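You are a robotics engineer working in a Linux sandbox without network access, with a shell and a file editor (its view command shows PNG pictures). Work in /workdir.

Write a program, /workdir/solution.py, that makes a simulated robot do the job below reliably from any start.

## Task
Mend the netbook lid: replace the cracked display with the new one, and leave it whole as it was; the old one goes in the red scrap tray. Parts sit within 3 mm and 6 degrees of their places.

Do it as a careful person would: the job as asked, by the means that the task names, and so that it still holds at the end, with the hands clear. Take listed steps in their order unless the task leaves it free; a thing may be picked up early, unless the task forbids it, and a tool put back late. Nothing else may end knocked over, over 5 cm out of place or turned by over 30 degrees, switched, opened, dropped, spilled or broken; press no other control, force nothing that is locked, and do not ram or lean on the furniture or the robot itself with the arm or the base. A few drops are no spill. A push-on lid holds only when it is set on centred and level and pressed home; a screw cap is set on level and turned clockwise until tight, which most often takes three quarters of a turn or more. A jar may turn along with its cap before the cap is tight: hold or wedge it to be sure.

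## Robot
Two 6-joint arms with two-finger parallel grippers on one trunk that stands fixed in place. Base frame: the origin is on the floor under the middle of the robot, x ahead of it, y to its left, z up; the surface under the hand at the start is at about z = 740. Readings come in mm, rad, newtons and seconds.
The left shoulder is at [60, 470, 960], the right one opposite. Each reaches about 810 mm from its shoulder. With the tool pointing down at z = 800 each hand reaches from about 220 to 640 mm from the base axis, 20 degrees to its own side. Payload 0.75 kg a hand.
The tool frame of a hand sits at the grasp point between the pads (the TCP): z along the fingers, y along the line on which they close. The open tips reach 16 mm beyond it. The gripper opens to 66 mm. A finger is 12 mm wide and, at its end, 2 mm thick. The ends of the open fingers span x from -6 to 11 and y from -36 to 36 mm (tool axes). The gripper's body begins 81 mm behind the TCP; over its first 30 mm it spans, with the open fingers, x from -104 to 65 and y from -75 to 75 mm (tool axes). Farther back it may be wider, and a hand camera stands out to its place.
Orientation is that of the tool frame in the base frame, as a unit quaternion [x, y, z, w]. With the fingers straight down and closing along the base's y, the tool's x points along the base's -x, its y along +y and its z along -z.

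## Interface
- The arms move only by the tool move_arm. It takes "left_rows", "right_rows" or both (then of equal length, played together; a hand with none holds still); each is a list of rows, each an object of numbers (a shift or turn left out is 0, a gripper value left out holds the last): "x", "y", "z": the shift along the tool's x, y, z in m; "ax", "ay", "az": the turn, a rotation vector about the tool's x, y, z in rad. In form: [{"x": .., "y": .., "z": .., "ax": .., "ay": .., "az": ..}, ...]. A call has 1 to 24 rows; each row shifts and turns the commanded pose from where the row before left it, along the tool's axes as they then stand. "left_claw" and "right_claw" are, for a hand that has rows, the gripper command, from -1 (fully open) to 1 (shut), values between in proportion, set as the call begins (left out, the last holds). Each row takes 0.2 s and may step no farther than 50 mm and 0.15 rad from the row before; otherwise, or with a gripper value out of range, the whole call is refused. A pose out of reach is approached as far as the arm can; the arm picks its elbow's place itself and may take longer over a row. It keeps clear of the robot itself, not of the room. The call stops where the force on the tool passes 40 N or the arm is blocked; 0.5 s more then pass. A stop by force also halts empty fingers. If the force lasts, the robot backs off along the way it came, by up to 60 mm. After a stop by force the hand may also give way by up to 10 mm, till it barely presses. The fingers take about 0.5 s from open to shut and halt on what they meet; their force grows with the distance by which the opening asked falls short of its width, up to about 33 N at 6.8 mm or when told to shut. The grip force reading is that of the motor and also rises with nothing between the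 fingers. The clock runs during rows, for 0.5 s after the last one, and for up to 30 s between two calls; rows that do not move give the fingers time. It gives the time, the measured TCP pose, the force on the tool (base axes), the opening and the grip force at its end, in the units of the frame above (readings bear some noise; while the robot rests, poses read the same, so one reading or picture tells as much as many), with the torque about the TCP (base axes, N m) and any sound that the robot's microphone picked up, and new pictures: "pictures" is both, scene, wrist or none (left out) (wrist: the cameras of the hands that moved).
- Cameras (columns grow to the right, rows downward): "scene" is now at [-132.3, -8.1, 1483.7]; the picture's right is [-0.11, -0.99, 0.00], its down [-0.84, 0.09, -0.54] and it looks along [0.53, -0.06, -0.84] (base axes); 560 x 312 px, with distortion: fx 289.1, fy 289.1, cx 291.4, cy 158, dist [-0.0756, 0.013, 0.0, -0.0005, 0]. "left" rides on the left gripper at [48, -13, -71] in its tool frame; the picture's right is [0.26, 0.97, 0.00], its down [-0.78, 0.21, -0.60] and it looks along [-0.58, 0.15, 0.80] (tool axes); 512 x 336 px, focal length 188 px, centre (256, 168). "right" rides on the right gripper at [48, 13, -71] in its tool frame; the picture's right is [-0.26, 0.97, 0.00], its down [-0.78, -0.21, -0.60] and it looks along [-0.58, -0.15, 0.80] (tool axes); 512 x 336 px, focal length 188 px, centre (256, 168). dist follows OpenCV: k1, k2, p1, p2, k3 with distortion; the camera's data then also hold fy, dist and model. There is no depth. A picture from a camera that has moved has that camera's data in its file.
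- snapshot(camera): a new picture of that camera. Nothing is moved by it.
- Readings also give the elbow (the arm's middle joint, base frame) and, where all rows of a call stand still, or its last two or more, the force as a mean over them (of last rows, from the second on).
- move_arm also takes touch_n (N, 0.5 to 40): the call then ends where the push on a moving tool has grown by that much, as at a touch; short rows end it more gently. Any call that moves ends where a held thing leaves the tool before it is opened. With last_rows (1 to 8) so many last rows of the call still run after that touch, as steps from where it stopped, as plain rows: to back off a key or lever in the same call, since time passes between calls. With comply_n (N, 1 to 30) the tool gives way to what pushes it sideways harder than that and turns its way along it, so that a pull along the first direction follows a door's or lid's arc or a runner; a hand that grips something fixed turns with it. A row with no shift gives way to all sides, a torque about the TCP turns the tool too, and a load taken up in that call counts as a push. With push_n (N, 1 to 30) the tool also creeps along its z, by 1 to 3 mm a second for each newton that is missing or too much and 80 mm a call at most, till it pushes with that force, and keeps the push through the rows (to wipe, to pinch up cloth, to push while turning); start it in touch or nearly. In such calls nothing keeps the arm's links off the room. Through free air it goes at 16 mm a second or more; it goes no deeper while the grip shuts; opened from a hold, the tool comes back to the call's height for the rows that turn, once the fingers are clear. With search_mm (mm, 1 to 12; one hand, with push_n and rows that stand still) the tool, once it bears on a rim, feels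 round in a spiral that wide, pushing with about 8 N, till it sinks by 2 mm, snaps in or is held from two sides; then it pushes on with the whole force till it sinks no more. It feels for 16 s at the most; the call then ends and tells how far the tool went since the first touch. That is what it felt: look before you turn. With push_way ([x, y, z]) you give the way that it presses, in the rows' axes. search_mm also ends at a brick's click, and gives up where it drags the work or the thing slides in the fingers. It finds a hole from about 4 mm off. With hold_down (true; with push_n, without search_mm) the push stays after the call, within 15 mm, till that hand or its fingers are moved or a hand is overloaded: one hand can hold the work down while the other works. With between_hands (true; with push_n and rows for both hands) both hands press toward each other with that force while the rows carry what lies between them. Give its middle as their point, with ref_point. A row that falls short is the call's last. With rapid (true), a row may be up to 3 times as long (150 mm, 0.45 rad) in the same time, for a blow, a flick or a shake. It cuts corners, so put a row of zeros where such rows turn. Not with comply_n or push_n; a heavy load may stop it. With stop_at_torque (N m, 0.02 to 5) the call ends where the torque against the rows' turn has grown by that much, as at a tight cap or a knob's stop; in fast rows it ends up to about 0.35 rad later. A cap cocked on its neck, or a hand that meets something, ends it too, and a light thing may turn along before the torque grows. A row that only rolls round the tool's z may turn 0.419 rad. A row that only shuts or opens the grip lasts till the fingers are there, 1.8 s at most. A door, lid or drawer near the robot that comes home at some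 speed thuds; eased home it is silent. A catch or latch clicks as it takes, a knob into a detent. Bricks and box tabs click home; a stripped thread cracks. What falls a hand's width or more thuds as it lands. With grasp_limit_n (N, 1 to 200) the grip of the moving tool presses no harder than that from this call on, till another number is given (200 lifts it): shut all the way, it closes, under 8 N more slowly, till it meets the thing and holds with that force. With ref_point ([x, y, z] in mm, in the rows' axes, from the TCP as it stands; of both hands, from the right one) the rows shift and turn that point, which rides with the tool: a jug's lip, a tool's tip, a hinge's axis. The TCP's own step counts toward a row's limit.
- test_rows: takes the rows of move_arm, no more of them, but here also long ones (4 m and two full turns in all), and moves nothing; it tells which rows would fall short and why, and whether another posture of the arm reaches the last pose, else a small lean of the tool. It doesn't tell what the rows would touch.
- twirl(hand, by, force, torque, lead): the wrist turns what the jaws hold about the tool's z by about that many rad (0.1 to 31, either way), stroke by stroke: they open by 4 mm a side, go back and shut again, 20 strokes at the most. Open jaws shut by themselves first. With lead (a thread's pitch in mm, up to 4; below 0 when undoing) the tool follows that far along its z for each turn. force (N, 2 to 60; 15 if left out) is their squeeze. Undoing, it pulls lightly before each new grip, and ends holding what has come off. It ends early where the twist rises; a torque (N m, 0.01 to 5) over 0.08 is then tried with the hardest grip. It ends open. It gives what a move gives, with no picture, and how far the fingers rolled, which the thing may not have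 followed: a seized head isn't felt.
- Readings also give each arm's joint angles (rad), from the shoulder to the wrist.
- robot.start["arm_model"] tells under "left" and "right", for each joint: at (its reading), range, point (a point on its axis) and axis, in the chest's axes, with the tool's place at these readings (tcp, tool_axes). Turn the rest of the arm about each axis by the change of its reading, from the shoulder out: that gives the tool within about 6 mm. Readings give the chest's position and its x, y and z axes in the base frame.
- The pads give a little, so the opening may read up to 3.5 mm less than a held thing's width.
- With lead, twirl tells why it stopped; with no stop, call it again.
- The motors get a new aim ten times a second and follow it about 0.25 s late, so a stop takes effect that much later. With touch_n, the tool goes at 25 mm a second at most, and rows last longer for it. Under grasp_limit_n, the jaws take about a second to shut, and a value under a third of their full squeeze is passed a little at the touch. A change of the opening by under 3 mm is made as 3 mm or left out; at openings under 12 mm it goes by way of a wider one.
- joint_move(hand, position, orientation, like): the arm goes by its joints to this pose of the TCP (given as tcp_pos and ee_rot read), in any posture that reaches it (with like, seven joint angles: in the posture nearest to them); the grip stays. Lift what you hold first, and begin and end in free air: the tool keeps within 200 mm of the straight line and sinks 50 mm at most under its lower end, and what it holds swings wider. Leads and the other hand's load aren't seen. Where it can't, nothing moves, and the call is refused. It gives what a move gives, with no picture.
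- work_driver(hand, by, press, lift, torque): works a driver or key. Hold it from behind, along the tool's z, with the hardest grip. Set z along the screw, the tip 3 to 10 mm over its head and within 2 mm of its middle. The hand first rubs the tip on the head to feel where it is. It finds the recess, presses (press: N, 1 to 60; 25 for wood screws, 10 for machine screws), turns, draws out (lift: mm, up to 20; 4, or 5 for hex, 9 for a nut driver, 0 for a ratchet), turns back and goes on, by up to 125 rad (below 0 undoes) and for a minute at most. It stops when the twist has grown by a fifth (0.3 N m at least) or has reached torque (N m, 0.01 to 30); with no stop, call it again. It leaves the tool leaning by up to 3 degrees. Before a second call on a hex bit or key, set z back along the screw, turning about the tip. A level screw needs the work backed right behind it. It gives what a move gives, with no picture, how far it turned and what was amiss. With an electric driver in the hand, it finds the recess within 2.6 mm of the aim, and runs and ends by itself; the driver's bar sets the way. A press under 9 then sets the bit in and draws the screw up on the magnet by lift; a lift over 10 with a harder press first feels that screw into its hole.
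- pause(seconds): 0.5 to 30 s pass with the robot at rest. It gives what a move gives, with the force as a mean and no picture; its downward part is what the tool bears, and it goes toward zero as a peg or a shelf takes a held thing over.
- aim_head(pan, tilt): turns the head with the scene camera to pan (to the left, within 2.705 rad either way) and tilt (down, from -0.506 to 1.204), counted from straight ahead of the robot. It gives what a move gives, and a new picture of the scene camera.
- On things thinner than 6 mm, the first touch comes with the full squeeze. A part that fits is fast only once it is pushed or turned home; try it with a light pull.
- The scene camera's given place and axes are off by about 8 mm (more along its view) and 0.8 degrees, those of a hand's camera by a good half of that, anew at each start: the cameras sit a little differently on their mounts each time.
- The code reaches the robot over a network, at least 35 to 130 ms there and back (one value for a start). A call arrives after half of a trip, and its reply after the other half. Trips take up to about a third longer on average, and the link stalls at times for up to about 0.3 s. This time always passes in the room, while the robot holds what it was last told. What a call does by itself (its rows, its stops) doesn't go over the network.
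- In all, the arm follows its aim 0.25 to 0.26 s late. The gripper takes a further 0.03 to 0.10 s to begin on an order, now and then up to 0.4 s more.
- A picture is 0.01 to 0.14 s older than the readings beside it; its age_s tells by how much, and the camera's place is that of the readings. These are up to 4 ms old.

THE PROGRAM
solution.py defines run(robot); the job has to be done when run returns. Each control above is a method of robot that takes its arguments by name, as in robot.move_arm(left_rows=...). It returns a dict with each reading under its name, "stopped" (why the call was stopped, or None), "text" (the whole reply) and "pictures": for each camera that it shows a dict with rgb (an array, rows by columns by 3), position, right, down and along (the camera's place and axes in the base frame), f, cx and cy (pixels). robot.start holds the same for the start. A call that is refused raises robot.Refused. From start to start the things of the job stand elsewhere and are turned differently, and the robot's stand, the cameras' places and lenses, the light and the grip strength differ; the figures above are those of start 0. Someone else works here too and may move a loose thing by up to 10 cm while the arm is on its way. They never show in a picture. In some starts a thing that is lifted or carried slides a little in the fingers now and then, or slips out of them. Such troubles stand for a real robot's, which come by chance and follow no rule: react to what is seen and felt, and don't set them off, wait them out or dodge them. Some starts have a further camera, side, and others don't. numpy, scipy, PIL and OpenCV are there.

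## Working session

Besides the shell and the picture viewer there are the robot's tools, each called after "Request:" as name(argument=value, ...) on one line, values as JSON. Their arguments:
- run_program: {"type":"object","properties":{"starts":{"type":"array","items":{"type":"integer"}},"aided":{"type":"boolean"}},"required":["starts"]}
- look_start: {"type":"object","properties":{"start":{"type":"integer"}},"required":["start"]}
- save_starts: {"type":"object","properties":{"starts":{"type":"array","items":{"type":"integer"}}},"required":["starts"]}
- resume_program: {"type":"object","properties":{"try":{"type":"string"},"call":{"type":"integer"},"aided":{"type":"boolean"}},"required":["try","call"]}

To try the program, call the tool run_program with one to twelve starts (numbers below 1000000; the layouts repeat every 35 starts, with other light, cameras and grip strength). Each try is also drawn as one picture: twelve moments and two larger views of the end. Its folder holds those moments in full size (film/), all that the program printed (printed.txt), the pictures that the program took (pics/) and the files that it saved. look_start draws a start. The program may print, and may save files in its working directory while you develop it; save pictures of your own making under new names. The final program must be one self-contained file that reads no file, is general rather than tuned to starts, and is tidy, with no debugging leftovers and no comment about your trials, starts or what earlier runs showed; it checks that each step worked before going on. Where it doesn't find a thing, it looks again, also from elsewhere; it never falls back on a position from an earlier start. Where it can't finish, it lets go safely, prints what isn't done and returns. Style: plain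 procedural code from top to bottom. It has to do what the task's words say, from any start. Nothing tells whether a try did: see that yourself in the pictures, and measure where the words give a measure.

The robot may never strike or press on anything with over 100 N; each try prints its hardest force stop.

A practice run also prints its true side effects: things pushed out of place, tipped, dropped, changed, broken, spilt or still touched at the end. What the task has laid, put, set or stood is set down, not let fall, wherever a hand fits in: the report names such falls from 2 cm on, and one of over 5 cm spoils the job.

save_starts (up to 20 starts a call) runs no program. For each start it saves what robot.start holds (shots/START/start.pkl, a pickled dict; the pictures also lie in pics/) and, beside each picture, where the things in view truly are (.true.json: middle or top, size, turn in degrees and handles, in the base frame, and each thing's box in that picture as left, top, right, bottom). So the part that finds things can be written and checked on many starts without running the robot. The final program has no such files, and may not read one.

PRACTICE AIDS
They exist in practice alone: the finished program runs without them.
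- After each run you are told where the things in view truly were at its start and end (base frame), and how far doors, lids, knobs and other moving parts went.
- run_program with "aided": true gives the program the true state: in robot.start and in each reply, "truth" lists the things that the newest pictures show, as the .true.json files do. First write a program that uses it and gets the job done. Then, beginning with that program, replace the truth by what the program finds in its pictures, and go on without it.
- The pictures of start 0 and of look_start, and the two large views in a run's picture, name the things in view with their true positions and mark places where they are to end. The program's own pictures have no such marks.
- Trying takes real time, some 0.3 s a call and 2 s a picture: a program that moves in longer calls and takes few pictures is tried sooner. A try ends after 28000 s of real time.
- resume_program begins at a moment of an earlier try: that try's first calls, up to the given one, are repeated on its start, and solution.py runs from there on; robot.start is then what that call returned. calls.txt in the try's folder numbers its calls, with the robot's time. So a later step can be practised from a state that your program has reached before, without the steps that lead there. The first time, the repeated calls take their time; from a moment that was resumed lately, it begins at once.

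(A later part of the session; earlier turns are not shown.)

```bash
cd /workdir/work; cat src/00_head.py src/10_geom.py src/20_arm.py src/30_motion.py
```

```text
"""Replace the cracked display of the netbook lid.

Lengths are in mm and angles in rad, unless a name says degrees. Work is done in the
lid's frame: its origin lies on the kit board under the middle of the lid, x points away
from the hinges, y toward the scrap tray and z up.
"""
import re
from types import SimpleNamespace

import cv2
import numpy as np
from scipy.ndimage import map_coordinates
from scipy.optimize import least_squares
from scipy.spatial.transform import Rotation


class Unfinished(Exception):
    """A step could not be done."""


    """An attempt at a step went wrong, and the step is to be begun anew."""


# ---------------------------------------------------------------- geometry

def frame(rot=np.eye(3), pos=(0, 0, 0)):
    out = np.eye(4)
    out[:3, :3] = rot
    out[:3, 3] = pos
    return out


def shift(x=0.0, y=0.0, z=0.0):
    return frame(pos=(x, y, z))


def turn(axis, degrees):
    return frame(Rotation.from_euler(axis, degrees, degrees=True).as_matrix())


def inverse(pose):
    return frame(pose[:3, :3].T, -pose[:3, :3].T @ pose[:3, 3])


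def carry(pose, points):
    return np.asarray(points, float) @ pose[:3, :3].T + pose[:3, 3]


def offset(pose, base):
    """Shift and rotation vector that take base to pose, in the common frame."""
    spin = Rotation.from_matrix(pose[:3, :3] @ base[:3, :3].T).as_rotvec()
    return np.r_[pose[:3, 3] - base[:3, 3], spin]


def nudged(pose, step):
    return frame(Rotation.from_rotvec(step[3:]).as_matrix() @ pose[:3, :3], pose[:3, 3] + step[:3])


def yaw_of(pose):
    return np.degrees(np.arctan2(pose[1, 0], pose[0, 0]))


def tilt_of(pose):
    return np.degrees(np.arccos(np.clip(abs(pose[2, 2]), 0, 1)))


def spread(mm, degrees):
    """Six standard deviations from those of the shift and of the turn."""
    return np.r_[np.broadcast_to(mm, 3), np.radians(np.broadcast_to(degrees, 3))]


# ---------------------------------------------------------------- arm model

JOINTS = [0, 1, 3, 4, 5, 6]
FRICTION = np.radians([0.32, 0.74, 0.42, 0.1, 0.05, 0.25])   # half the dead band of each joint
LEARNING = np.array([0.8, 0.8, 0.6, 0.5, 0.4, 0.5])
SMALL = np.radians([0.06, 0.06, 0.1, 0.1, 0.1, 0.2])
STIFFNESS = np.degrees([1.5, 4.2, 4.0, 0.5, 1.6, 0.2]) * 1000   # N mm per rad
SAG = np.radians([0.0, 0.4, 0.0, 0.0, 0.2, 0.0])
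FULL_GAP = 66.0
TIP = np.array([3.0, 0.0, 16.0])                             # middle of the fingertips, tool frame
TIP_CORNERS = TIP + [(x, y, 0) for x in (-4.85, 4.85) for y in (-2.1, 2.1)]
BOARD_HEIGHT = 745.0
CLEAR_HEIGHT = 70.0
WANDER = spread(0.7, 0.2)                                    # pose error that no joint offset explains


def new_arm(robot, side):
    """An arm's chain, its newest readings, and what is known of its errors.

    The state holds six joint offsets, the lid's place in the base frame, and a small
    pose error that lasts only while the hand stays near.
    """
    start = robot.start
    model = start["arm_model"][side]
    chest = frame(np.array(start["chest axes"]).T, start["chest position"])
    axes = np.array(model["axis"])[JOINTS] @ chest[:3, :3].T
    tool = Rotation.from_matrix(np.array(model["tool_axes"]).T).as_matrix()
    arm = SimpleNamespace(
        robot=robot, side=side, sign=1 if side == "left" else -1,
        zero=np.array(model["at"])[JOINTS], limits=np.array(model["range"])[JOINTS],
        pivots=carry(chest, np.array(model["point"])[JOINTS]),
        axes=axes / np.linalg.norm(axes, axis=1)[:, None],
        home=chest @ frame(tool, model["tcp"]),
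        state=np.r_[np.zeros(8), BOARD_HEIGHT, np.zeros(6)],
        doubt=np.diag(np.r_[np.radians([3, 1.2, 1.5, 4, 3, 3]), 30, 30, 3, WANDER] ** 2),
        lag=np.zeros(6), joints=None, mount=None, parked=True, work=None, part=None, grip=None, pinch=0.0)
    arm.limits[4, 0] = 0.1                                   # a straight wrist would flip over
    take_reading(arm, start)
    return arm


def chain(arm, joints):
    """Tool pose in the base frame at these joint angles, and its Jacobian."""
    pose, axes, pivots = np.eye(4), [], []
    spins = Rotation.from_rotvec(arm.axes * (joints - arm.zero)[:, None]).as_matrix()
    for axis, pivot, spin in zip(arm.axes, arm.pivots, spins):
        axes.append(pose[:3, :3] @ axis)
        pivots.append(carry(pose, pivot))
        pose = pose @ frame(spin, pivot - spin @ pivot)
    pose = pose @ arm.home
    return pose, np.r_[np.cross(axes, pose[:3, 3] - pivots).T, np.transpose(axes)]


def solve_joints(arm, pose, guess):
    """Joint angles near guess for a tool pose in the base frame, or None."""
    joints = np.array(guess, float)
    for _ in range(40):
        now, jacobian = chain(arm, joints)
        error = offset(pose, now)
        if np.abs(error * [1, 1, 1, 200, 200, 200]).max() < 0.01:
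            return joints
        step = np.linalg.lstsq(jacobian, error, rcond=None)[0]
        joints += step / max(1, np.abs(step).max() / 0.3)
    return None


def take_reading(arm, reply):
    side = arm.side
    joints = np.array(reply[side + "_joint angles"])[JOINTS]
    pose, jacobian = chain(arm, joints)
    error = np.array(reply[side + "_tcp_pos"]) - pose[:3, 3]
    slope = jacobian[:3]
    joints += slope.T @ np.linalg.solve(slope @ slope.T + 1e4 * np.eye(3), error)
    if arm.joints is not None:
        moved = offset(chain(arm, joints)[0], chain(arm, arm.joints)[0])
        keep = np.exp(-np.linalg.norm(moved * [1, 1, 1, 200, 200, 200]) / 80 - 0.01)
        fade = np.r_[np.ones(9), np.full(6, keep)]
        arm.state = arm.state * fade
        arm.doubt = arm.doubt * np.outer(fade, fade) + np.diag(np.r_[np.zeros(9), WANDER ** 2 * (1 - keep ** 2)])
    arm.joints = joints
    arm.gap = reply[side + "_finger_gap"]
    wrench = np.r_[reply[side + "_contact_force"], np.multiply(reply[side + "_ft_torque"], 1000)]
    arm.strain = -jacobian.T @ wrench / STIFFNESS            # how far the commands lie beyond the joints
    arm.force = np.array(reply[side + "_contact_force"])  # dev
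    follow(arm)


def follow(arm):
    if arm.part is not None:
        arm.part.pose = tool_pose(arm) @ arm.grip


def tool_model(arm, state):
    """Tool pose in the lid's frame for a state, and its derivative by that state."""
    pose, jacobian = chain(arm, arm.joints + state[:6])
    pose = nudged(shift(*-state[6:9]) @ pose, state[9:])
    return pose, np.c_[jacobian, np.r_[-np.eye(3), np.zeros((3, 3))], np.eye(6)]


def tool_pose(arm):
    return tool_model(arm, arm.state)[0]


def tip_of(pose):
    return carry(pose, TIP)


def joints_for(arm, pose, margin=0.0, guess=None):
    """Motor readings that put the tool at a pose of the lid's frame, or None if it is out of reach.

    margin is the reach to spare in mm; each joint then keeps a hundredth of a rad per mm to spare.
    """
    wanted = shift(*arm.state[6:9]) @ nudged(pose, -arm.state[9:])
    out = wanted[:3, 3] - 200 * wanted[:3, 2] - arm.pivots[1]
    if np.linalg.norm(out) > 604 - margin:
        return None
    if guess is None:
        waist = -arm.sign * np.arctan2(out[1], out[0])
        roll = waist - arm.sign * np.arctan2(wanted[0, 1], wanted[1, 1])
        guess = [waist, 0.4, 1.4, 0.0, 1.3, (roll + np.pi) % (2 * np.pi) - np.pi]
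    joints = solve_joints(arm, wanted, guess)
    if joints is None:
        return None
    joints -= arm.state[:6]
    slack = 0.01 + margin / 100
    inside = (joints > arm.limits[:, 0] + slack) & (joints < arm.limits[:, 1] - slack)
    return joints if inside.all() else None


def hand_at(point, yaw=0.0, lean=0.0, heading=0.0):
    """Tool pose with the fingertips at point. They point down, leaning by some degrees toward heading.

    At yaw 0 the fingers close along y and the camera looks along x.
    """
    leaning = turn("z", heading) @ turn("y", -lean) @ turn("z", -heading)
    return shift(*point) @ leaning @ turn("z", yaw) @ turn("y", 180) @ shift(*-TIP)


def bearing(arm, point):
    """Direction in degrees from the arm's shoulder to a point."""
    out = np.asarray(point)[:2] + arm.state[6:8] - arm.pivots[1][:2]
    return np.degrees(np.arctan2(out[1], out[0]))


def reaching(arm, point, yaw=0.0, margin=25.0, back=0.0):
    """The most upright tool pose that leaves the elbow some bend, or None. The fingers end back mm short of point."""
    for lean in range(0, 50, 2):
        pose = hand_at(point, yaw, lean, bearing(arm, point)) @ shift(z=-back)
        if joints_for(arm, pose, margin) is not None:
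            return pose
    return None


# ---------------------------------------------------------------- motion

def row_between(before, after):
    local = inverse(before) @ after
    values = np.r_[local[:3, 3] / 1000, Rotation.from_matrix(local[:3, :3]).as_rotvec()]
    return dict(zip(("x", "y", "z", "ax", "ay", "az"), map(float, values)))


def play(arm, rows, **options):
    """One call of the arm; False if it was stopped. What is heard is noted on the part being worked on."""
    reply = arm.robot.move_arm(**{arm.side + "_rows": rows}, **options)
    take_reading(arm, reply)
    for sound in re.findall("snap|click|pop", reply.get("heard") or ""):
        if arm.work is not None:
            arm.work.clicked = sound != "pop"
    return not reply["stopped"]


def send(arm, aims, gap=None, rest=1):
    """Command a list of joint angles, one a row; False if the move was stopped."""
    aims = [arm.joints + arm.lag] + aims
    poses = [chain(arm, aims[0] - SAG)[0]]
    for joints in aims[1:]:
        before = poses[-1]
        step = offset(chain(arm, joints - SAG)[0], before)
        count = int(max(np.linalg.norm(step[:3]) / 48, np.linalg.norm(step[3:]) / 0.14)) + 1
        poses += [nudged(before, step * (i + 1) / count) for i in range(count)]
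    rows = [row_between(a, b) for a, b in zip(poses, poses[1:])] + [{"x": 0.0}] * rest
    claw = {} if gap is None else {arm.side + "_claw": 1 - 2 * gap / FULL_GAP}
    done = all(play(arm, rows[first:first + 24], **claw) for first in range(0, len(rows), 24))
    arm.lag = aims[-1] - arm.joints if done else np.zeros(6)
    return done


def way_through(arm, poses, stride, joints, margin=0.0):
    """Joint angles along straight lines through poses, at most stride mm apart; None if out of reach."""
    way = [joints]
    for before, pose in zip(poses, poses[1:]):
        step = offset(pose, before)
        count = int(max(np.linalg.norm(step[:3]) / stride, np.linalg.norm(step[3:]) / min(0.11, stride / 150))) + 1
        for i in range(1, count + 1):
            way.append(joints_for(arm, nudged(before, step * i / count), margin, way[-1]))
            if way[-1] is None:
                return None
    return way


def move(arm, *poses, stride=35.0, gap=None, free=True, push=0.0):
    """Move the tool through poses, leading each joint by its friction; False if the move was stopped.

    A move that is not free may end in touch; it then presses down with push newtons.
    """
    way = way_through(arm, [tool_pose(arm), *poses], stride, arm.joints)
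    if way is None:
        raise Again("the %s arm cannot reach %s" % (arm.side, tip_of(poses[-1]).round()))
    load = -push * chain(arm, way[-1])[1][2] / STIFFNESS
    lead, aims = np.clip(arm.lag, -FRICTION, FRICTION) / 2, []
    for before, joints in zip(way, way[1:]):
        sense = np.clip(((joints - before) * min(len(way) - 1, 5) + load) / SMALL, -1, 1)
        lead = sense * FRICTION + (1 - np.abs(sense)) * lead
        aims += ([] if aims else [before + lead]) + [joints + lead]
    aims += [aims[-1] + load * share for share in (0.3, 0.6, 0.8, 1.0) if push]
    done = send(arm, aims, gap, rest=2 if push else 1)
    if done and free:
        slid = (np.abs(sense) == 1) & ((arm.joints - way[0]) * sense > SMALL)
        arm.lag += LEARNING * (np.where(slid, lead, np.clip(arm.lag, -FRICTION, FRICTION)) - arm.lag)
    return done


def relax(arm):
    """Stop pressing, without moving away."""
    send(arm, [arm.joints + np.clip(arm.lag, -FRICTION, FRICTION) / 2])


def set_gap(arm, gap):
    send(arm, [], gap, rest=4)


def misfit(pose, goal, points):
    """The largest level and upright distance by which points of pose lie from those of goal."""
    error = carry(pose, points) - carry(goal, points)
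    return np.linalg.norm(error[:, :2], axis=1).max(), np.abs(error[:, 2]).max()


def settle(arm, pose, within=0.8, points=(TIP,), stride=10.0, tries=14):
    """Move to pose and correct till these points of the tool's frame are that near, height counting half."""
    for attempt in range(tries):
        before = tip_of(tool_pose(arm))
        done = move(arm, pose, stride=stride)
        level, upright = misfit(tool_pose(arm), pose, points)
        if max(level, upright / 2) < within * (1 + attempt / tries):
            return
        tip = tip_of(tool_pose(arm))
        left = np.linalg.norm(tip - tip_of(pose))
        if not done or attempt and left > 2.5 and np.linalg.norm(tip - before) < left / 4:
            note('blocked', tip - tip_of(pose), arm.force)  # dev
            relax(arm)
            return


def touch_down(arm):
    """Lower the hand in short steps till something bears it."""
    start = tool_pose(arm)
    for depth in range(3, 80, 3):
        before = tool_pose(arm)[2, 3]
        move(arm, shift(z=-depth) @ start, stride=3, free=False)
        if depth > 3 and before - tool_pose(arm)[2, 3] < 1.2:
            return


def feel_in(arm):
    """Let the hand feel round for the hole on whose rim the held part stands."""
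    relax(arm)
    down = [float(value) for value in -tool_pose(arm)[2, :3]]
    bias = arm.lag - arm.strain
    stopped = not play(arm, [{"x": 0.0}] * 2, push_n=5, search_mm=4, push_way=down)
    arm.lag = np.zeros(6) if stopped else bias + arm.strain


def raised(pose, height):
    """A tool pose lifted till the fingertips are at least that high."""
    return shift(z=max(0, height - tip_of(pose)[2])) @ pose


def travel(arm, pose, gap=None):
    """Take the empty hand to pose by way of free air."""
    here, there = raised(tool_pose(arm), CLEAR_HEIGHT), raised(pose, CLEAR_HEIGHT)
    if tip_of(tool_pose(arm))[2] < CLEAR_HEIGHT - 10:
        move(arm, here, stride=12)
    last = joints_for(arm, there)
    if last is None:
        raise Again("the %s arm cannot reach %s" % (arm.side, tip_of(pose).round()))
    base = shift(*-arm.state[6:9])
    between = [raised(base @ chain(arm, arm.joints + (last - arm.joints) * share + arm.state[:6])[0], CLEAR_HEIGHT)
               for share in (0.25, 0.5, 0.75) if np.abs(last - arm.joints).max() > 0.5]
    move(arm, *between, there, gap=gap)
    if there[2, 3] > pose[2, 3]:
        move(arm, pose, stride=15)


def park(arm):
    travel(arm, hand_at(np.array([330, arm.sign * 420, 200]) - np.r_[arm.state[6:8], 0]))
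```

```bash
cd /workdir/work; cat src/40_vision.py src/50_shapes.py
```

```text
# ---------------------------------------------------------------- pictures and edge fitting

# Corners of two convex pieces that cover a finger; y counts outward from its pad.
FINGER_HULLS = (
    np.array([(-1.8, 0, 16), (7.9, 0, 16), (7.9, 2.1, 16), (-1.8, 2.1, 16),
              (-23, 6, -44), (-23, 28, -44), (19.3, 5, -39), (19.3, 26, -39)]),
    np.array([(x, y, z) for y in (6.5, 28) for x, z in
              ((23.5, -41), (26.3, -46), (26, -51), (23.5, -55), (18.5, -60), (18.5, -75), (-30, -75), (-23, -44))]))
# What changes across an edge, going outward: weights of the grey, blue and red channel.
ANY, TO_LIGHT, TO_DARK = (0, 0, 0), (1, 0, 0), (-1, 0, 0)
TO_BLUE, FROM_BLUE, FROM_RED = (0, 1, 0), (0, -1, 0), (0, 0, -1)


def project(view, camera, points):
    local = (np.asarray(points, float) - camera[:3, 3]) @ camera[:3, :3]
    return local[..., :2] / np.maximum(local[..., 2:], 1e-3) * view.focal + view.centre, local[..., 2]


def blocked(view, pixels):
    """Whether pixels lie outside the picture or behind the fingers."""
    height, width = view.mask.shape
    cols = np.clip(np.round(pixels[..., 0]), 0, width - 1).astype(int)
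    rows = np.clip(np.round(pixels[..., 1]), 0, height - 1).astype(int)
    return view.mask[rows, cols]


def values_at(image, pixels):
    return map_coordinates(image, [pixels[..., 1], pixels[..., 0]], order=1, mode="nearest")


def cover_hull(view, mask, camera, points):
    pixels = np.clip(project(view, camera, points)[0], -5000, 5000)
    cv2.fillConvexPoly(mask, cv2.convexHull(pixels.round().astype(np.int32)), 1)


def finger_mask(view, mount, gap, grow):
    mask = np.zeros(view.rgb.shape[:2], np.uint8)
    for sign in (1, -1):
        for hull in FINGER_HULLS:
            cover_hull(view, mask, mount, (hull + [0, gap / 2, 0]) * [1, sign, 1])
    mask[[0, -1]] = mask[:, [0, -1]] = 1
    return cv2.dilate(mask, np.ones((2 * grow + 1,) * 2, np.uint8)) > 0


def make_view(arm, picture):
    """A hand camera's picture as grey, blue and red channels, with the fingers masked out."""
    smooth = cv2.GaussianBlur(np.asarray(picture["rgb"], np.float32), (0, 0), 0.7)
    red, green, blue = smooth.transpose(2, 0, 1)
    total = red + green + blue + 40
    view = SimpleNamespace(
        rgb=smooth, focal=picture["f"], centre=np.array([picture["cx"], picture["cy"]]) - 0.5, gap=arm.gap,
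        channels=(np.sqrt(smooth.mean(2) + 5) * 20, (blue - red) / total * 500, (red - green) / total * 250))
    view.mask = finger_mask(view, arm.mount, arm.gap, 3)
    view.camera = tool_pose(arm) @ arm.mount
    return view


def snapshot(arm):
    return make_view(arm, arm.robot.snapshot(camera=arm.side)["pictures"][arm.side])


def hidden(eye, points, solids):
    """Whether each point is hidden from eye by one of solids, a list of (pose, boxes)."""
    out = np.zeros(len(points), bool)
    for pose, boxes in solids:
        boxes, back = np.array(boxes, float), inverse(pose)
        start = carry(back, points)[:, None]
        way = carry(back, eye) - start + 1e-9
        low, high = (boxes[:, 0::2] + 0.2 - start) / way, (boxes[:, 1::2] - 0.2 - start) / way
        enter, leave = np.minimum(low, high).max(2), np.maximum(low, high).min(2)
        out |= ((enter < leave) & (leave > 0) & (enter < 1)).any(1)
    return out


def edge_samples(view, camera, edges, solids):
    """Visible points along edges, about 5 pixels apart, with the picture's normal at each."""
    table = np.array(edges, float)
    along = np.linspace(0, 1, 80)
    lines = table[:, None, 0] + (table[:, 1] - table[:, 0])[:, None] * along[:, None]
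    pixels, depth = project(view, camera, lines)
    inside = (depth > 15) & (np.abs(pixels - view.centre) < view.centre + 20).all(2)
    length = np.linalg.norm(np.diff(pixels, axis=1), axis=2) * (inside[:, 1:] & inside[:, :-1])
    length = np.c_[np.zeros(len(table)), length.cumsum(1)]
    which, share = [], []
    for index in np.flatnonzero(length[:, -1] > 5):
        span = length[index, -1] - 3
        count = max(1, int(span / 5))
        share += list(np.interp(1.5 + (np.arange(count) + 0.5) * span / count, length[index], along))
        which += [index] * count
    which = np.array(which, int)
    points = table[which, 0] + (table[which, 1] - table[which, 0]) * np.array(share)[:, None]
    pixels = project(view, camera, points)[0]
    seen = ~blocked(view, pixels) & ~hidden(camera[:3, 3], points, solids)
    which, points, pixels = which[seen], points[seen], pixels[seen]
    tangent = project(view, camera, points + (table[which, 1] - table[which, 0]) * 1e-3)[0] - pixels
    normal = tangent[:, ::-1] * [-1, 1] / np.linalg.norm(tangent, axis=1)[:, None]
    outward = project(view, camera, points + table[which, 3] * 0.1)[0] - pixels
    normal *= np.where((outward * normal).sum(1) < 0, -1, 1)[:, None]
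    return SimpleNamespace(which=which, points=points, pixels=pixels, normal=normal, kind=table[which, 2])


def edge_strength(view, samples, reach):
    """Offsets along the samples' normals, and how well the picture's slope there fits each sample's kind."""
    steps = np.arange(-reach - 1.5, reach + 1.6, 0.5)
    line = samples.pixels[:, None] + samples.normal[:, None] * steps[:, None]
    tangent = samples.normal[:, None, ::-1] * [-1, 1]
    slopes = []
    for channel in view.channels:
        profile = sum(values_at(channel, line + tangent * side) for side in (-2, 0, 2)) / 3
        slopes.append((profile[:, 4:] - profile[:, :-4]) / 2)
    slopes = np.stack(slopes, 2)
    strength = np.where(samples.kind.any(1)[:, None], (slopes * samples.kind[:, None]).sum(2),
                        np.sqrt(slopes ** 2 @ [1, 0.3, 0.3]))
    return steps[2:-2], strength * ~blocked(view, line[:, 2:-2])


def match_edges(view, camera, edges, solids, reach):
    """Edge samples, each with the place where the picture shows it (found) and a weight."""
    samples = edge_samples(view, camera, edges, solids)
    steps, strength = edge_strength(view, samples, reach)
    left, middle, right = strength[:, :-2], strength[:, 1:-1], strength[:, 2:]
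    peaks = middle * ((middle >= right) & (middle > left) & (middle > 2.5) & (left != 0) & (right != 0))
    best = (np.sqrt(np.abs(peaks)) * np.exp(-(steps[1:-1] / reach) ** 2)).argmax(1)
    pick = np.arange(len(best)), best
    fine = (left[pick] - right[pick]) / (2 * (left[pick] - 2 * middle[pick] + right[pick]) - 1e-9)
    samples.found = samples.pixels + samples.normal * (steps[1:-1][best] + 0.5 * np.clip(fine, -1, 1))[:, None]
    samples.weight = np.clip(peaks[pick] / 8, 0, 1)
    return samples


def edge_errors(view, camera, points, samples, reach):
    """Errors in pixels of points against their samples, their slopes by the points, and robust weights."""
    local = (points - camera[:3, 3]) @ camera[:3, :3]
    depth = np.maximum(local[:, 2:], 1)
    error = ((local[:, :2] / depth * view.focal + view.centre - samples.found) * samples.normal).sum(1)
    slope = np.c_[samples.normal, -(samples.normal * local[:, :2]).sum(1) / depth[:, 0]] * view.focal / depth
    scale = max(0.7, reach / 3)
    return error, slope @ camera[:3, :3].T, samples.weight / (1 + (error / scale) ** 2) ** 2 / (2 * scale) ** 2


def agreement(error, samples):
    return (np.abs(error) < 1.2) & (samples.weight > 0)


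def fit_pose(views, shape, guess, deviation, pivot, solids, step, reaches):
    """Fit the pose of a shape to views, beginning a step from guess.

    shape(eye) gives its edges and boxes; deviation tells how far it may have shifted and turned
    from guess, in the frame pivot. The fit tells the share and number of its visible edge samples
    that the pictures confirm, and a merit that counts an unlikely pose down.
    """
    axes = np.kron(np.eye(2), pivot[:3, :3])
    information = axes @ np.diag(1 / deviation ** 2) @ axes.T
    moved, relative = nudged(pivot, step), inverse(pivot) @ guess
    for reach in reaches:
        matches, back = [], inverse(moved @ relative)
        for view in views:
            camera = back @ view.camera
            edges, boxes = shape(camera[:3, 3])
            around = [(np.eye(4), boxes)] + [(back @ place, more) for place, more in solids]
            matches.append(match_edges(view, camera, edges, around, reach))
        for _ in range(3):
            total, gradient, good = information, information @ offset(moved, pivot), []
            for view, samples in zip(views, matches):
                points = carry(moved @ relative, samples.points)
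                error, slope, weight = edge_errors(view, view.camera, points, samples, reach)
                jacobian = np.c_[slope, np.cross(points - moved[:3, 3], slope)]
                total = total + jacobian.T @ (jacobian * weight[:, None])
                gradient = gradient + jacobian.T @ (weight * error)
                good += list(agreement(error, samples))
            moved = nudged(moved, -np.linalg.solve(total, gradient))
    step, share = offset(moved, pivot), sum(good) / max(12, len(good))
    return SimpleNamespace(pose=moved @ relative, step=step, share=share, count=sum(good),
                           merit=share - 0.004 * step @ information @ step)


def ring(box, kind, level=5, trim=0.0):
    """The four edges of a box's top (level 5) or bottom (level 4)."""
    x0, x1, y0, y1 = box[:4]
    z = box[level]
    return [((x0, y0 + trim, z), (x0, y1 - trim, z), kind, (-1, 0, 0)),
            ((x1, y0 + trim, z), (x1, y1 - trim, z), kind, (1, 0, 0)),
            ((x0 + trim, y0, z), (x1 - trim, y0, z), kind, (0, -1, 0)),
            ((x0 + trim, y1, z), (x1 - trim, y1, z), kind, (0, 1, 0))]


def facing(box, eye):
    return eye[0] < box[0], eye[0] > box[1], eye[1] < box[2], eye[1] > box[3]


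def outline(box, eye, kind, trim=0.0):
    """The level edges of a box that border on its background, seen from eye."""
    pairs = zip(ring(box, kind, 5, trim), ring(box, kind, 4, trim), facing(box, eye))
    return [bottom if near else top for top, bottom, near in pairs]


def feet(box, eye, kind=ANY):
    """The bottom edges of the sides of a box that eye sees."""
    return [edge for edge, near in zip(ring(box, kind, 4), facing(box, eye)) if near]


def uprights(box, eye, kind=ANY):
    """The upright edges of a box that border on its background."""
    near = facing(box, eye)
    return [((box[i], box[j], box[4]), (box[i], box[j], box[5]), kind, (2 * i - 1, 2 * j - 5, 0))
            for i in (0, 1) for j in (2, 3) if near[i] != near[j]]


# ---------------------------------------------------------------- the kit's shapes

# Boxes are (x0, x1, y0, y1, z0, z1).
BOARD = (-205, 135, -440, 440, -5, 0)
PLATE = (-113, 113, -148, 148, 4.1, 6.1)
SHELL = (-92.9, 92.9, -132.8, 132.8, 6.1, 14.3)
FOIL = (-55.4, 72.4, -105.3, 105.3, 9.2, 9.25)
CLAMPS = [(x - 7.4, x + 7.4, y, y + 11.2, 6.1, 10.4) for x in (-62, 62) for y in (-144, 132.8)]
POSTS = [(-106.3, -97.2, y - 12.1, y + 12.1, 6.1, 21.9) for y in (-92, 92)]
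BEZEL = (-93, 93, -132.8, 132.8, 14.3, 24.5)
WINDOW = (-53.4, 74.3, -112, 112, 14.3, 24.5)
PANEL = (-64.4, 79.1, -117.5, 117.5, 9.3, 14.6)
GLASS = (-58.5, 75.2, -114.6, 114.6, 9.3, 14.6)
EARS = [(-38.2, 52, -123.8, -117.6, 9.3, 22), (-38.2, 52, 117.6, 123.8, 9.3, 22)]
TAB = (-71.5, -64.4, -32, 32, 9.8, 11)
TRAY = (-90, 90, -135.5, 135.5, 4, 21.7)
COVER = (-7.5, 7.5, -15, 15, -17, 0)
COVER_LIP = (-7.5, 16.3, -15, 15, -2, 0)
PLUG = (-8.55, 8.55, -12, 12, -10.5, 0)
PLUG_LABEL = (-6.1, 6.2, -8.7, 8.7, -1, 0)
TRAY_PLACE = shift(-107, 300)
IN_TRAY = shift(-4, 0, TRAY[4] - PANEL[4])
TABLE_HEIGHT = -5.0
STOCK = np.array([-80.0, -325.0, -1.0])                      # where the search for the new display begins


def frame_boxes(outer, inner):
    x0, x1, y0, y1, z0, z1 = outer
    return [(x0, inner[0], y0, y1, z0, z1), (inner[1], x1, y0, y1, z0, z1),
            (x0, x1, y0, inner[2], z0, z1), (x0, x1, inner[3], y1, z0, z1)]


def within(box, x, y):
    return (x > box[0]) & (x < box[1]) & (y > box[2]) & (y < box[3])


def corners(box):
    return np.array([(x, y, box[4]) for x in box[:2] for y in box[2:4]])


def board_shape(eye):
    near, _, right, left = ring(BOARD, FROM_BLUE)
    far = [((BOARD[1], 250 * side, 0), (BOARD[1], 440 * side, 0), FROM_BLUE, (1, 0, 0)) for side in (1, -1)]
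    return [near, right, left] + far, [BOARD]


def lid_sketch(eye):
    return outline(PLATE, eye, TO_BLUE), [PLATE] + frame_boxes(SHELL, (-90.5, 90.5, -130.5, 130.5)) + POSTS


def lid_shape(eye):
    edges, boxes = lid_sketch(eye)
    edges += feet(SHELL, eye, TO_LIGHT) + ring(FOIL, TO_DARK)
    edges += [edge for box in CLAMPS for edge in outline(box, eye, FROM_RED)]
    return edges + [edge for box in POSTS for edge in ring(box, ANY)], boxes


def tray_shape(eye):
    return outline(TRAY, eye, FROM_RED, 12), frame_boxes((-88, 88, -133, 133, 4, 21.7), (-87, 87, -132, 132))


def bezel_shape(eye):
    edges = ring(BEZEL, ANY) + ring(WINDOW, ANY) + uprights(BEZEL, eye) + feet(BEZEL, eye) + ring(WINDOW, ANY, 4)
    return edges, frame_boxes(BEZEL, WINDOW)


def bezel_sketch(eye):
    inner = zip(ring(WINDOW, TO_DARK), ring(WINDOW, TO_DARK, 4), facing(WINDOW, eye))
    edges = outline(BEZEL, eye, TO_LIGHT) + [top if near else bottom for top, bottom, near in inner]
    return edges, frame_boxes(BEZEL, WINDOW)


def display_sketch(eye):
    return ring(GLASS, TO_LIGHT), [PANEL] + EARS


def display_shape(eye):
    edges = ring(PANEL, ANY) + ring(GLASS, TO_LIGHT) + ring(EARS[0], ANY) + ring(EARS[1], ANY)
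    return edges + [ring(TAB, ANY)[i] for i in (0, 2, 3)], [PANEL, TAB] + EARS


def cover_shape(eye):
    return ring(COVER_LIP, ANY) + uprights(COVER, eye) + feet(COVER, eye), [COVER, COVER_LIP]


def plug_shape(eye):
    return ring(PLUG, ANY) + ring(PLUG_LABEL, TO_BLUE) + uprights(PLUG, eye) + feet(PLUG, eye), [PLUG]


def placed(pose, shape, eye):
    """A shape's edges in the frame in which it has this pose."""
    edges = shape(carry(inverse(pose), eye))[0]
    return [(carry(pose, a), carry(pose, b), kind, pose[:3, :3] @ out) for a, b, kind, out in edges]


def solids_of(kit, but=None):
    """All that can hide an edge: the parts whose place is known."""
    return [(part.pose, part.shape(np.zeros(3))[1]) for part in kit.values()
            if part.pose is not None and part is not but and part.box is not BOARD]


def fixed_scene(kit, eye, rough):
    """Edges that stand fast in the lid's frame, and all that can hide them."""
    edges = []
    for part in kit.values():
        if part.fast and not (rough and part.grips):
            edges += placed(part.pose, part.sketch if rough else part.shape, eye)
    return edges, solids_of(kit)


def new_part(name, shape, box, seat, grips=(), width=0.0, entry=0.0, aside=None):
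    """A part, at its seat.

    grips are the fingertips' places on it, each with a cost; width is what the fingers then
    close on; entry is the height over the seat at which its guides begin; aside is where it
    waits. A search for it tries the heights in floors, and freedom is how far a fit may stray
    from a rough guess. It is fast while it is known to be at its seat.
    """
    large = box[3] > 100
    sketches = {lid_shape: lid_sketch, bezel_shape: bezel_sketch, display_shape: display_sketch}
    if not grips:
        floors, freedom = (box[4],), spread((7, 7, 0.5), (0.3, 0.3, 5))
    elif large:
        floors, freedom = (0, 16), spread(10, (4, 4, 5))
    else:
        floors, freedom = (0, 8, 20), spread((8, 8, 4), (3, 4, 14))
    return SimpleNamespace(name=name, shape=shape, sketch=sketches.get(shape, shape), box=box, seat=seat, pose=seat,
                           grips=grips, width=width, entry=entry, aside=aside, large=large,
                           floors=floors, freedom=freedom, fast=True, clicked=True)


def new_kit():
    """All the things of the job by name. The new display's place is not known yet."""
    cover = [((-1.7, 0, -10.5), 0)]
    bars = [((x, y, 17.3), abs(x + 3) / 2) for x in (-3, -22, -40) for y in (122.4, -122.4)]
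    ears = [((x, y, GLASS[5]), abs(x - 7)) for x in (7, -8, 22) for y in (120.7, -120.7)]
    parts = [
        new_part("board", board_shape, BOARD, np.eye(4)),
        new_part("lid", lid_shape, PLATE, np.eye(4)),
        new_part("tray", tray_shape, TRAY, TRAY_PLACE),
        new_part("left cover", cover_shape, COVER, shift(-101.8, 92, 27.2), cover, 30, 14.5, shift(-162, 80, 17)),
        new_part("right cover", cover_shape, COVER, shift(-101.8, -92, 27.2), cover, 30, 14.5, shift(-162, -80, 17)),
        new_part("bezel", bezel_shape, BEZEL, np.eye(4), bars, 20.8, 5.0, shift(0, 586, TABLE_HEIGHT - BEZEL[4])),
        new_part("plug", plug_shape, PLUG, shift(-74.9, 0, 22.1), [((-1, 0, -6), 0)], 24, 5.0, shift(-158, 0, 10.5)),
        new_part("old display", display_shape, PANEL, np.eye(4), ears, 6.2, 5.5),
        new_part("new display", display_shape, PANEL, np.eye(4), ears, 6.2, 5.5)]
    kit = {part.name: part for part in parts}
    kit["new display"].pose = None
    kit["new display"].fast = False
    return kit
```

```bash
cd /workdir/work; cat src/60_calib.py src/70_find.py
```

```text
# ---------------------------------------------------------------- finding the hands and the lid

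def given_mount(start, side):
    picture = start["pictures"][side]
    tool = Rotation.from_quat(start[side + "_ee_rot"]).as_matrix()
    axes = np.array([picture["right"], picture["down"], picture["along"]]).T
    camera = frame(Rotation.from_matrix(axes).as_matrix(), picture["position"])
    return inverse(frame(tool, start[side + "_tcp_pos"])) @ camera


def finger_edges(gap):
    """The three straight lines of each finger's outline, in the tool frame."""
    edges = []
    for sign in (1, -1):
        for a, b, out in (((-2.5, 0.2, 14), (-17.9, 4.4, -29), (-1, -1, 0)),
                          ((-0.8, 0, 16), (6.9, 0, 16), (0, -1, 1)),
                          ((8.3, 2.9, 14), (14.2, 14.9, -14), (1, 1, 0))):
            ends = (np.array([a, b]) + [0, gap / 2, 0]) * [1, sign, 1]
            edges.append((ends[0], ends[1], TO_LIGHT, np.array(out) * [1, sign, 1]))
    return edges


def fit_mount(views, given):
    """Where the camera sits on the hand, from the fingers' outlines; and the share of them confirmed."""
    for view in views:
        view.mask = np.zeros_like(view.mask)
    grid = np.stack(np.meshgrid(*[np.arange(-14, 14.1, 1.75)] * 3), -1).reshape(-1, 1, 3)
    score = 0
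    for view in views:
        samples = edge_samples(view, given, finger_edges(view.gap), [])
        pixels = project(view, given, samples.points[::2] - grid)[0]
        across = samples.normal[::2] * 3
        contrast = values_at(view.channels[0], pixels + across) - values_at(view.channels[0], pixels - across)
        score = score + np.clip(contrast, -10, 40).mean(1)
    step = np.r_[grid[score.argmax(), 0], 0, 0, 0]
    for reach in (6, 4, 3, 2, 2):
        matches = [match_edges(view, nudged(given, step), finger_edges(view.gap), [], reach) for view in views]

        def errors(step):
            parts = [edge_errors(view, nudged(given, step), samples.points, samples, reach)[0] * samples.weight
                     for view, samples in zip(views, matches)]
            return np.r_[np.concatenate(parts), step / spread(5, 0.35)]
        fit = least_squares(errors, step, loss="soft_l1", f_scale=0.5, x_scale=spread(1, 0.3))
        step = fit.x
    weights = np.concatenate([samples.weight for samples in matches])
    return nudged(given, step), np.mean((np.abs(fit.fun[:-6]) < 1) & (weights > 0.3))


def search_board(arm, view):
    """The lid's rough place and turn in the base frame from the blue board and the red tray, with a score."""
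    x, y = (grid.ravel() for grid in np.meshgrid(np.arange(-240, 180, 16.0), np.arange(-500, 500, 16.0)))
    tray = within(TRAY, x - TRAY_PLACE[0, 3], y - TRAY_PLACE[1, 3])
    blue = within(BOARD, x, y) & ~within(PLATE, x, y) & ~tray
    known = ~((y < -190) & (y > -460) & (x < 70) & (x > -205))
    points = np.c_[x, y, np.where(blue, 0, 10)][known]
    camera = chain(arm, arm.joints)[0] @ arm.mount
    images = [cv2.GaussianBlur(channel, (0, 0), 3) for channel in view.channels[1:]]
    seen = ~view.mask
    low, high = np.percentile(images[0][seen], [45, 97])
    images = [np.clip((images[0] - low) / (high - low + 1e-6), 0, 1) - 0.5, np.clip(images[1] / 60, 0, 1) - 0.5]
    labels = [np.where(blue, 1.0, -0.5)[known], np.where(tray, 1.0, -0.3)[known]]

    def best_of(xs, ys, yaws):
        results = []
        places = np.array([(px, py, BOARD_HEIGHT) for px in xs for py in ys])
        for yaw in yaws:
            pixels, depth = project(view, camera, carry(turn("z", yaw), points) + places[:, None])
            weight = (depth > 50) & ~blocked(view, pixels)
            cols, rows = (pixels * weight[..., None]).round().astype(int).transpose(2, 0, 1)
            total = sum((image[rows, cols] * label * weight).sum(1) for image, label in zip(images, labels))
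            score = total / (weight.sum(1) + 300)
            results.append((score.max(), *places[score.argmax(), :2], yaw))
        return max(results)
    _, x0, y0, yaw = best_of(np.arange(330, 680, 25), np.arange(-300, 301, 25), range(-24, 25, 6))
    near = np.arange(-24, 25, 6)
    score, x0, y0, yaw = best_of(x0 + near, y0 + near, yaw + np.arange(-6, 7, 2))
    return shift(x0, y0, BOARD_HEIGHT) @ turn("z", yaw), score


def assume_lid(arm, place):
    """Put a place of the lid in the base frame into the arm's state; its turn goes into the waist's offset."""
    spin = turn("z", -yaw_of(place))[:3, :3]
    arm.state[0] += arm.sign * np.radians(yaw_of(place))
    arm.state[6:9] = spin @ (place[:3, 3] - arm.pivots[1]) + arm.pivots[1]


def doubt_lid(arm, mm, degrees):
    """Allow for the lid having slid and turned by about that much."""
    out = arm.state[6:8] - arm.pivots[1][:2]
    slopes = np.zeros((len(arm.state), 3))
    slopes[6:8, :2] = mm * np.eye(2)
    slopes[[0, 6, 7], 2] = np.radians(degrees) * np.array([arm.sign, out[1], -out[0]])
    arm.doubt = arm.doubt + slopes @ slopes.T


def fit_state(arm, kit, view, state, reaches):
    """Refine a guess of the arm's state by the fixed edges in view.

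    Gives the share of edges confirmed, the state and its covariance.
    """
    information = np.linalg.inv(arm.doubt)
    for reach in reaches:
        camera = tool_model(arm, state)[0] @ arm.mount
        samples = match_edges(view, camera, *fixed_scene(kit, camera[:3, 3], reach > 5), reach)
        for _ in range(4):
            tool, by_state = tool_model(arm, state)
            error, slope, weight = edge_errors(view, tool @ arm.mount, samples.points, samples, reach)
            jacobian = -np.c_[slope, np.cross(samples.points - tool[:3, 3], slope)] @ by_state
            total = information + jacobian.T @ (jacobian * weight[:, None])
            state = state - np.linalg.solve(total, information @ (state - arm.state) + jacobian.T @ (weight * error))
    good = agreement(error, samples)
    return good.sum() / max(len(good), 40), state, np.linalg.inv(total)


def correct(arm, kit, view, enough=0.7, least=0.5, restarts=0):
    """Correct the arm's state by a view, searching wider till enough edges agree; gives their share."""
    guesses = np.random.default_rng(0).multivariate_normal(arm.state, arm.doubt / 8, restarts)
    trials = [(arm.state, (4, 2.5, 2)), (arm.state, (9, 6, 4, 2.5, 2))]
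    trials += [(guess, (16, 11, 7, 4, 2.5, 2)) for guess in [arm.state, *guesses][:restarts]]
    best = (0, None, None)
    for guess, reaches in trials:
        best = max(best, fit_state(arm, kit, view, guess, reaches), key=lambda fit: fit[0])
        if best[0] >= enough:
            break
    if best[0] >= least:
        arm.state, arm.doubt = best[1:]
        follow(arm)
    view.camera = tool_pose(arm) @ arm.mount
    return best[0]


def look(arm, kit):
    """A new picture, with the hand's place corrected by it. It is lost if it misses the lid where that should show."""
    view = snapshot(arm)
    doubt_lid(arm, 0.15, 0.03)
    in_sight = len(edge_samples(view, view.camera, *fixed_scene(kit, view.camera[:3, 3], False)).points) >= 40
    view.lost = correct(arm, kit, view) < 0.5 and in_sight
    if view.lost:
        doubt = arm.doubt
        doubt_lid(arm, 8, 2)
        view.lost = correct(arm, kit, view, 0.8, 0.68, restarts=5) < 0.68
        if view.lost:
            arm.doubt = doubt
    return view


def find_lid(arm, kit):
    """Look down from high up till the board is found; gives that view and the joint angles it was taken at."""
    prior = arm.state.copy()
    for x, y, lean in ((330, 230, 8), (300, 330, 14), (360, 160, 0), (260, 200, 20)):
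        arm.state = prior.copy()
        move(arm, hand_at((x, arm.sign * y, 270), -arm.sign * 20, lean, -arm.sign * 20), gap=0)
        view = snapshot(arm)
        assume_lid(arm, search_board(arm, view)[0])
        if correct(arm, kit, view, 0.85, 0.6, restarts=8) >= 0.6:
            return view, arm.joints
    raise Unfinished("the lid was not found")


def find_mount(arm, given):
    """Calibrate the hand camera against the fingers, with the bare table behind them."""
    for x, y, yaw in ((-150, 510, 50), (-60, 500, 30), (-170, 540, 80)):
        move(arm, hand_at((x, arm.sign * y, 130), arm.sign * yaw), gap=FULL_GAP)
        move(arm, hand_at((x, arm.sign * y, 85), arm.sign * yaw, -15, arm.sign * yaw))
        views = [snapshot(arm)]
        set_gap(arm, FULL_GAP / 2)
        views.append(snapshot(arm))
        mount, share = fit_mount(views, given)
        if share > 0.75:
            arm.mount = mount
            return
    raise Unfinished("the %s fingers were not seen clearly" % arm.side)


def survey(arm, kit):
    """Learn the arm's joint offsets from views of the lid, coming lower and turning the wrist."""
    s = arm.sign
    for point, yaw, lean in (((-130, 170, 200), -35, 5), ((-60, 190, 150), -75, 10), ((-140, 110, 120), -10, 5),
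                             ((-20, 170, 90), -100, 15), ((-120, 130, 70), -45, 0), ((-30, 130, 65), 0, 0)):
        point = np.array(point) * [1, s, 1]
        pose = hand_at(point, s * yaw, lean, bearing(arm, point))
        if joints_for(arm, pose, 15) is None:
            pose = reaching(arm, point, s * yaw)
        if pose is not None:
            move(arm, pose, gap=FULL_GAP)
            correct(arm, kit, snapshot(arm), 0.85, 0.6, restarts=4)


def take_bearings(arms, kit):
    """Find the lid with each hand's camera, and learn that camera's mount and that arm's errors."""
    for arm in arms:
        move(arm, hand_at((300, arm.sign * 400, 270)))
    for arm in arms:
        arm.mount = given_mount(arm.robot.start, arm.side)
        doubt = arm.doubt.copy()
        view, joints = find_lid(arm, kit)
        find_mount(arm, arm.mount)
        joints, arm.joints, arm.doubt = arm.joints, joints, doubt
        correct(arm, kit, view, 0.85, 0.6, restarts=4)
        arm.joints = joints
        survey(arm, kit)
        park(arm)
    kit["board"].fast = kit["tray"].fast = False


# ---------------------------------------------------------------- finding loose parts

CONFIRMED = 0.66                                             # share of a part's edges that a picture has to show


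def refit(kit, part, views, guess, deviation, pivot=None, draws=6):
    """The best fit of a part's pose near guess. Its plainest edges lead the way from farther off."""
    pivot = guess if pivot is None else pivot
    problem = guess, deviation, pivot, solids_of(kit, part)
    best = fit_pose(views, part.shape, *problem, np.zeros(6), (3, 2, 1.5))
    steps = np.random.default_rng(0).normal(size=(draws, 6)) * deviation @ np.kron(np.eye(2), pivot[:3, :3].T)
    for index, step in enumerate(steps):
        if best.merit < 0.92:
            rough = fit_pose(views, part.sketch, *problem, step * (index > 1), (24, 14, 8, 4, 2)[min(index, 2):])
            fit = fit_pose(views, part.shape, *problem, rough.step, (2.5, 1.5))
            best = fit if fit.merit > best.merit + 0.025 else best
    return best


def likely_places(view, part, around, yaws):
    """Level poses near the point around in which the outline of a part's top suits a picture best."""
    cell, radius, count = (2.0, 170, 3) if part.large else (0.8, 130, 4)
    top = [edge for edge in part.shape(np.array([0, 0, 1e4]))[0] if edge[0][2] == edge[1][2] == part.box[5]]
    half = int(np.abs([edge[1][:2] for edge in top]).max() / cell) + 2
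    kernels = np.zeros((2, 2 * half + 1, 2 * half + 1), np.float32)
    for a, b, _, out in top:
        i0, j0, i1, j1 = np.round(np.r_[a[:2], b[:2]] / cell).astype(int) + half
        kernels[int(out[0] == 0), i0:i1 + 1, j0:j1 + 1] = 1
    steps = np.arange(-int(radius / cell) - half, int(radius / cell) + half + 1) * cell
    grid = np.stack(np.meshgrid(steps, steps, [part.box[5]], indexing="ij"), -1)[:, :, 0]
    peaks = []
    for yaw in yaws:
        place = shift(*around) @ turn("z", yaw)
        pixels = project(view, view.camera, carry(place, grid))[0].astype(np.float32)
        unseen = cv2.dilate(blocked(view, pixels).astype(np.uint8), np.ones((5, 5), np.uint8)) > 0
        flat = np.stack([cv2.remap(channel, pixels, None, cv2.INTER_LINEAR) for channel in view.channels], -1)
        slopes = [np.sqrt((cv2.Sobel(flat, -1, axis, 1 - axis) / 8) ** 2 @ np.float32([1, 0.3, 0.3])) for axis in (0, 1)]
        score = 0
        for axis in (0, 1):
            edge = np.clip((slopes[axis] - slopes[1 - axis]) / 5, 0, 1) * ~unseen
            edge = cv2.GaussianBlur(cv2.dilate(edge, np.ones((3, 1) if axis == 0 else (1, 3))), (0, 0), 1.0)
            score = score + cv2.filter2D(np.where(unseen, 0.25, edge).astype(np.float32), -1, kernels[axis])
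        tops = (score == cv2.dilate(score, np.ones((9, 9)))) & (np.hypot(grid[..., 0], grid[..., 1]) < radius)
        best = np.argsort(score[tops])[-count:]
        peaks += [(value, place @ shift(x, y)) for value, (x, y, _) in zip(score[tops][best], grid[tops][best])]
    places = []
    for _, pose in sorted(peaks, key=lambda peak: -peak[0]):
        if all(misfit(pose, other, corners(part.box))[0] > 7 * cell for other in places):
            places.append(pose)
            if len(places) == count:
                break
    return places


def tab_shows(view, pose):
    """Whether a display's green contact tab is seen on its hinge side, and not across from it."""
    greens = []
    for x in (-68.5, 83.2):
        pixels = project(view, view.camera, carry(pose, [(x, y, TAB[5]) for y in range(-28, 29, 2) if abs(y) > 11]))[0]
        cols, rows = pixels[~blocked(view, pixels)].round().astype(int).T
        red, green, blue = view.rgb[rows, cols].T
        greens.append(np.sum((green - np.maximum(red, blue)) / (green + 10) > 0.08))
    note('green', greens)  # dev
    return greens[0] > greens[1] + 2


def fit_resting(kit, part, view, guess, deviation):
    """Fit a part near guess. A small one that is about level on the board or the table is taken to stand there."""
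    x, y, z = carry(guess, (0, 0, part.box[4]))
    floor = 0 if BOARD[0] < x < BOARD[1] else TABLE_HEIGHT
    if not part.large and not within(PLATE, x, y) and abs(z - floor) < 5 and tilt_of(guess) < 10:
        guess = shift(*guess[:2, 3], floor - part.box[4]) @ turn("z", yaw_of(guess))
        deviation = deviation * [1, 1, 0.2, 0.2, 0.2, 1]
    return refit(kit, part, [view], guess, deviation)


def is_possible(kit, part, pose):
    """Whether a part can rest at pose: not in the place of its twin, not sunk into the lid, and not in the air."""
    for other in kit.values():
        if other is not part and other.shape is part.shape and other.pose is not None:
            if np.linalg.norm(other.pose[:3, 3] - pose[:3, 3]) < part.box[1]:
                return False
    sky = np.array([0, 0, 1e4])
    if part.large:
        rim = carry(pose, np.concatenate([np.linspace(a, b, 150) for a, b, _, _ in ring(part.box, ANY)]))
        return not hidden(sky, rim + (0, 0, 2), solids_of({"lid": kit["lid"]}, part)).any()
    base = carry(pose, [(0, 0, part.box[4]), *corners(part.box)])
    if base[0, 2] < 3.5:
        return not within(PLATE, *base[0, :2])
    return base[0, 2] < 5 or hidden(sky, base - (0, 0, 5), solids_of(kit, part)).any()


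def search_part(kit, part, view, around):
    """The fit of a resting part that suits a picture best, or None.

    A display that has not been seen before may lie either way round; its tab tells which.
    """
    known = part.pose is not None
    fits = [fit_resting(kit, part, view, part.pose, part.freedom / 3)] if known else []
    if not fits or fits[0].merit < 0.85:
        yaws = np.arange(-90, 90, 3 if part.large else 8) + (yaw_of(part.pose) if known else 0)
        places = []
        for floor in part.floors:
            places += likely_places(view, part, np.r_[around[:2], floor - part.box[4]], yaws)
        if not known:
            places += [pose @ shift(PANEL[0] + PANEL[1]) @ turn("z", 180) for pose in places]
        fits += [refit(kit, part, [view], pose, part.freedom, draws=2) for pose in places]
    note('search', part.name, ' '.join('%.2f/%d' % (f.merit, f.count) for f in fits))  # dev
    fits = [fit for fit in fits if fit.count > (50 if part.large else 12) and is_possible(kit, part, fit.pose)]
    fits.sort(key=lambda fit: -fit.merit)
    fits = [fit for fit in fits if known or tab_shows(view, fit.pose)]
    fits = [fit_resting(kit, part, view, fit.pose, part.freedom / 2) for fit in fits[:3]]
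    return max((fit for fit in fits if fit.merit > CONFIRMED), key=lambda fit: fit.merit, default=None)


def nearest(arms, point):
    return min(arms, key=lambda arm: np.linalg.norm(point[:2] + arm.state[6:8] - arm.pivots[1][:2]))


def bring(arms, arm):
    """Make room for an arm to work."""
    for other in arms:
        if other is not arm and other.part is None and not other.parked:
            park(other)
            other.parked = True
    arm.parked = False


def look_over(arms, kit, point, distance, yaw=0.0):
    """A picture of a point of the board from that far, taken by the nearer arm; None if that is out of reach."""
    arm = nearest(arms, point)
    aim = np.r_[point[:2], 0] - turn("z", arm.sign * yaw)[:3, 0] * distance / 8
    pose = reaching(arm, aim, arm.sign * yaw, back=distance)
    if pose is None:
        return None
    bring(arms, arm)
    travel(arm, pose, gap=FULL_GAP)
    return look(arm, kit)


def find(arms, kit, part):
    """Look for a loose part, first where it was and then from other places, till a picture shows it well."""
    last = STOCK if part.pose is None else part.pose[:3, 3]
    height, best = 230 if part.large else 90, None
    looks = ((0, 0, 0, 0), (0, 0, 60, -60), (-30, 70, 40, 0), (-30, -70, 40, 30), (60, 0, 60, -30),
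             (0, 160, 40, -30), (0, -160, 40, 0), (-120, 0, 40, 0), (120, 0, 40, -30))
    for index, (dx, dy, dz, yaw) in enumerate(looks):
        around = last + (dx, dy, 0)
        view = look_over(arms, kit, around, height + dz, yaw)
        fit = None if view is None else search_part(kit, part, view, around)
        if fit is not None and (best is None or fit.merit > best.merit):
            best = fit
        if best is not None and best.merit > 0.8 - 0.03 * index:
            part.pose = best.pose
            pose = part.pose  # dev
            note('found', part.name, pose[:3, 3], '%.2f yaw %.1f tilt %.1f' % (best.merit, yaw_of(pose), tilt_of(pose)), truth_of(part))  # dev
            return
    raise Unfinished("the %s was not found" % part.name)


def lid_motions(arm, kit, view):
    """Ways in which the lid may have moved, going by a picture, each with the share of edges that confirm it."""
    results = []
    for place in [np.eye(4), *likely_places(view, kit["lid"], np.zeros(3), np.arange(-45, 46, 3))]:
        trial = SimpleNamespace(**{**vars(arm), "state": arm.state.copy()})
        assume_lid(trial, shift(*arm.state[6:9]) @ place)
        doubt_lid(trial, 6, 1.5)
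        share, state, _ = fit_state(trial, kit, view, trial.state, (9, 6, 4, 2.5, 2))
        moved = tool_pose(arm) @ inverse(tool_model(arm, state)[0])
        results.append((shift(*moved[:2, 3]) @ turn("z", yaw_of(moved)), share))
    note('lid', ' '.join('%.2f' % r[1] for r in results))  # dev
    return results


def follow_lid(arms, kit):
    """Look whether the lid has been moved, and if so move the lid's frame along with it."""
    motions = [(np.eye(4), CONFIRMED)]
    for distance, yaw in ((280, 0), (320, -50), (240, -25)):
        view = look_over(arms, kit, np.zeros(3), distance, yaw)
        motions += [] if view is None else lid_motions(nearest(arms, np.zeros(3)), kit, view)
        moved, share = max(motions, key=lambda motion: motion[1])
        if share > 0.8:
            break
    if misfit(moved, np.eye(4), corners(PLATE))[0] > 5:
        note('lid moved', dg(offset(moved, np.eye(4))))  # dev
        for arm in arms:
            assume_lid(arm, shift(*arm.state[6:9]) @ moved)
            doubt_lid(arm, 3, 0.7)
        for part in kit.values():
            if not part.fast and part.pose is not None:
                part.pose = inverse(moved) @ part.pose
            if part.aside is not None:
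                part.aside = inverse(moved) @ part.aside
```

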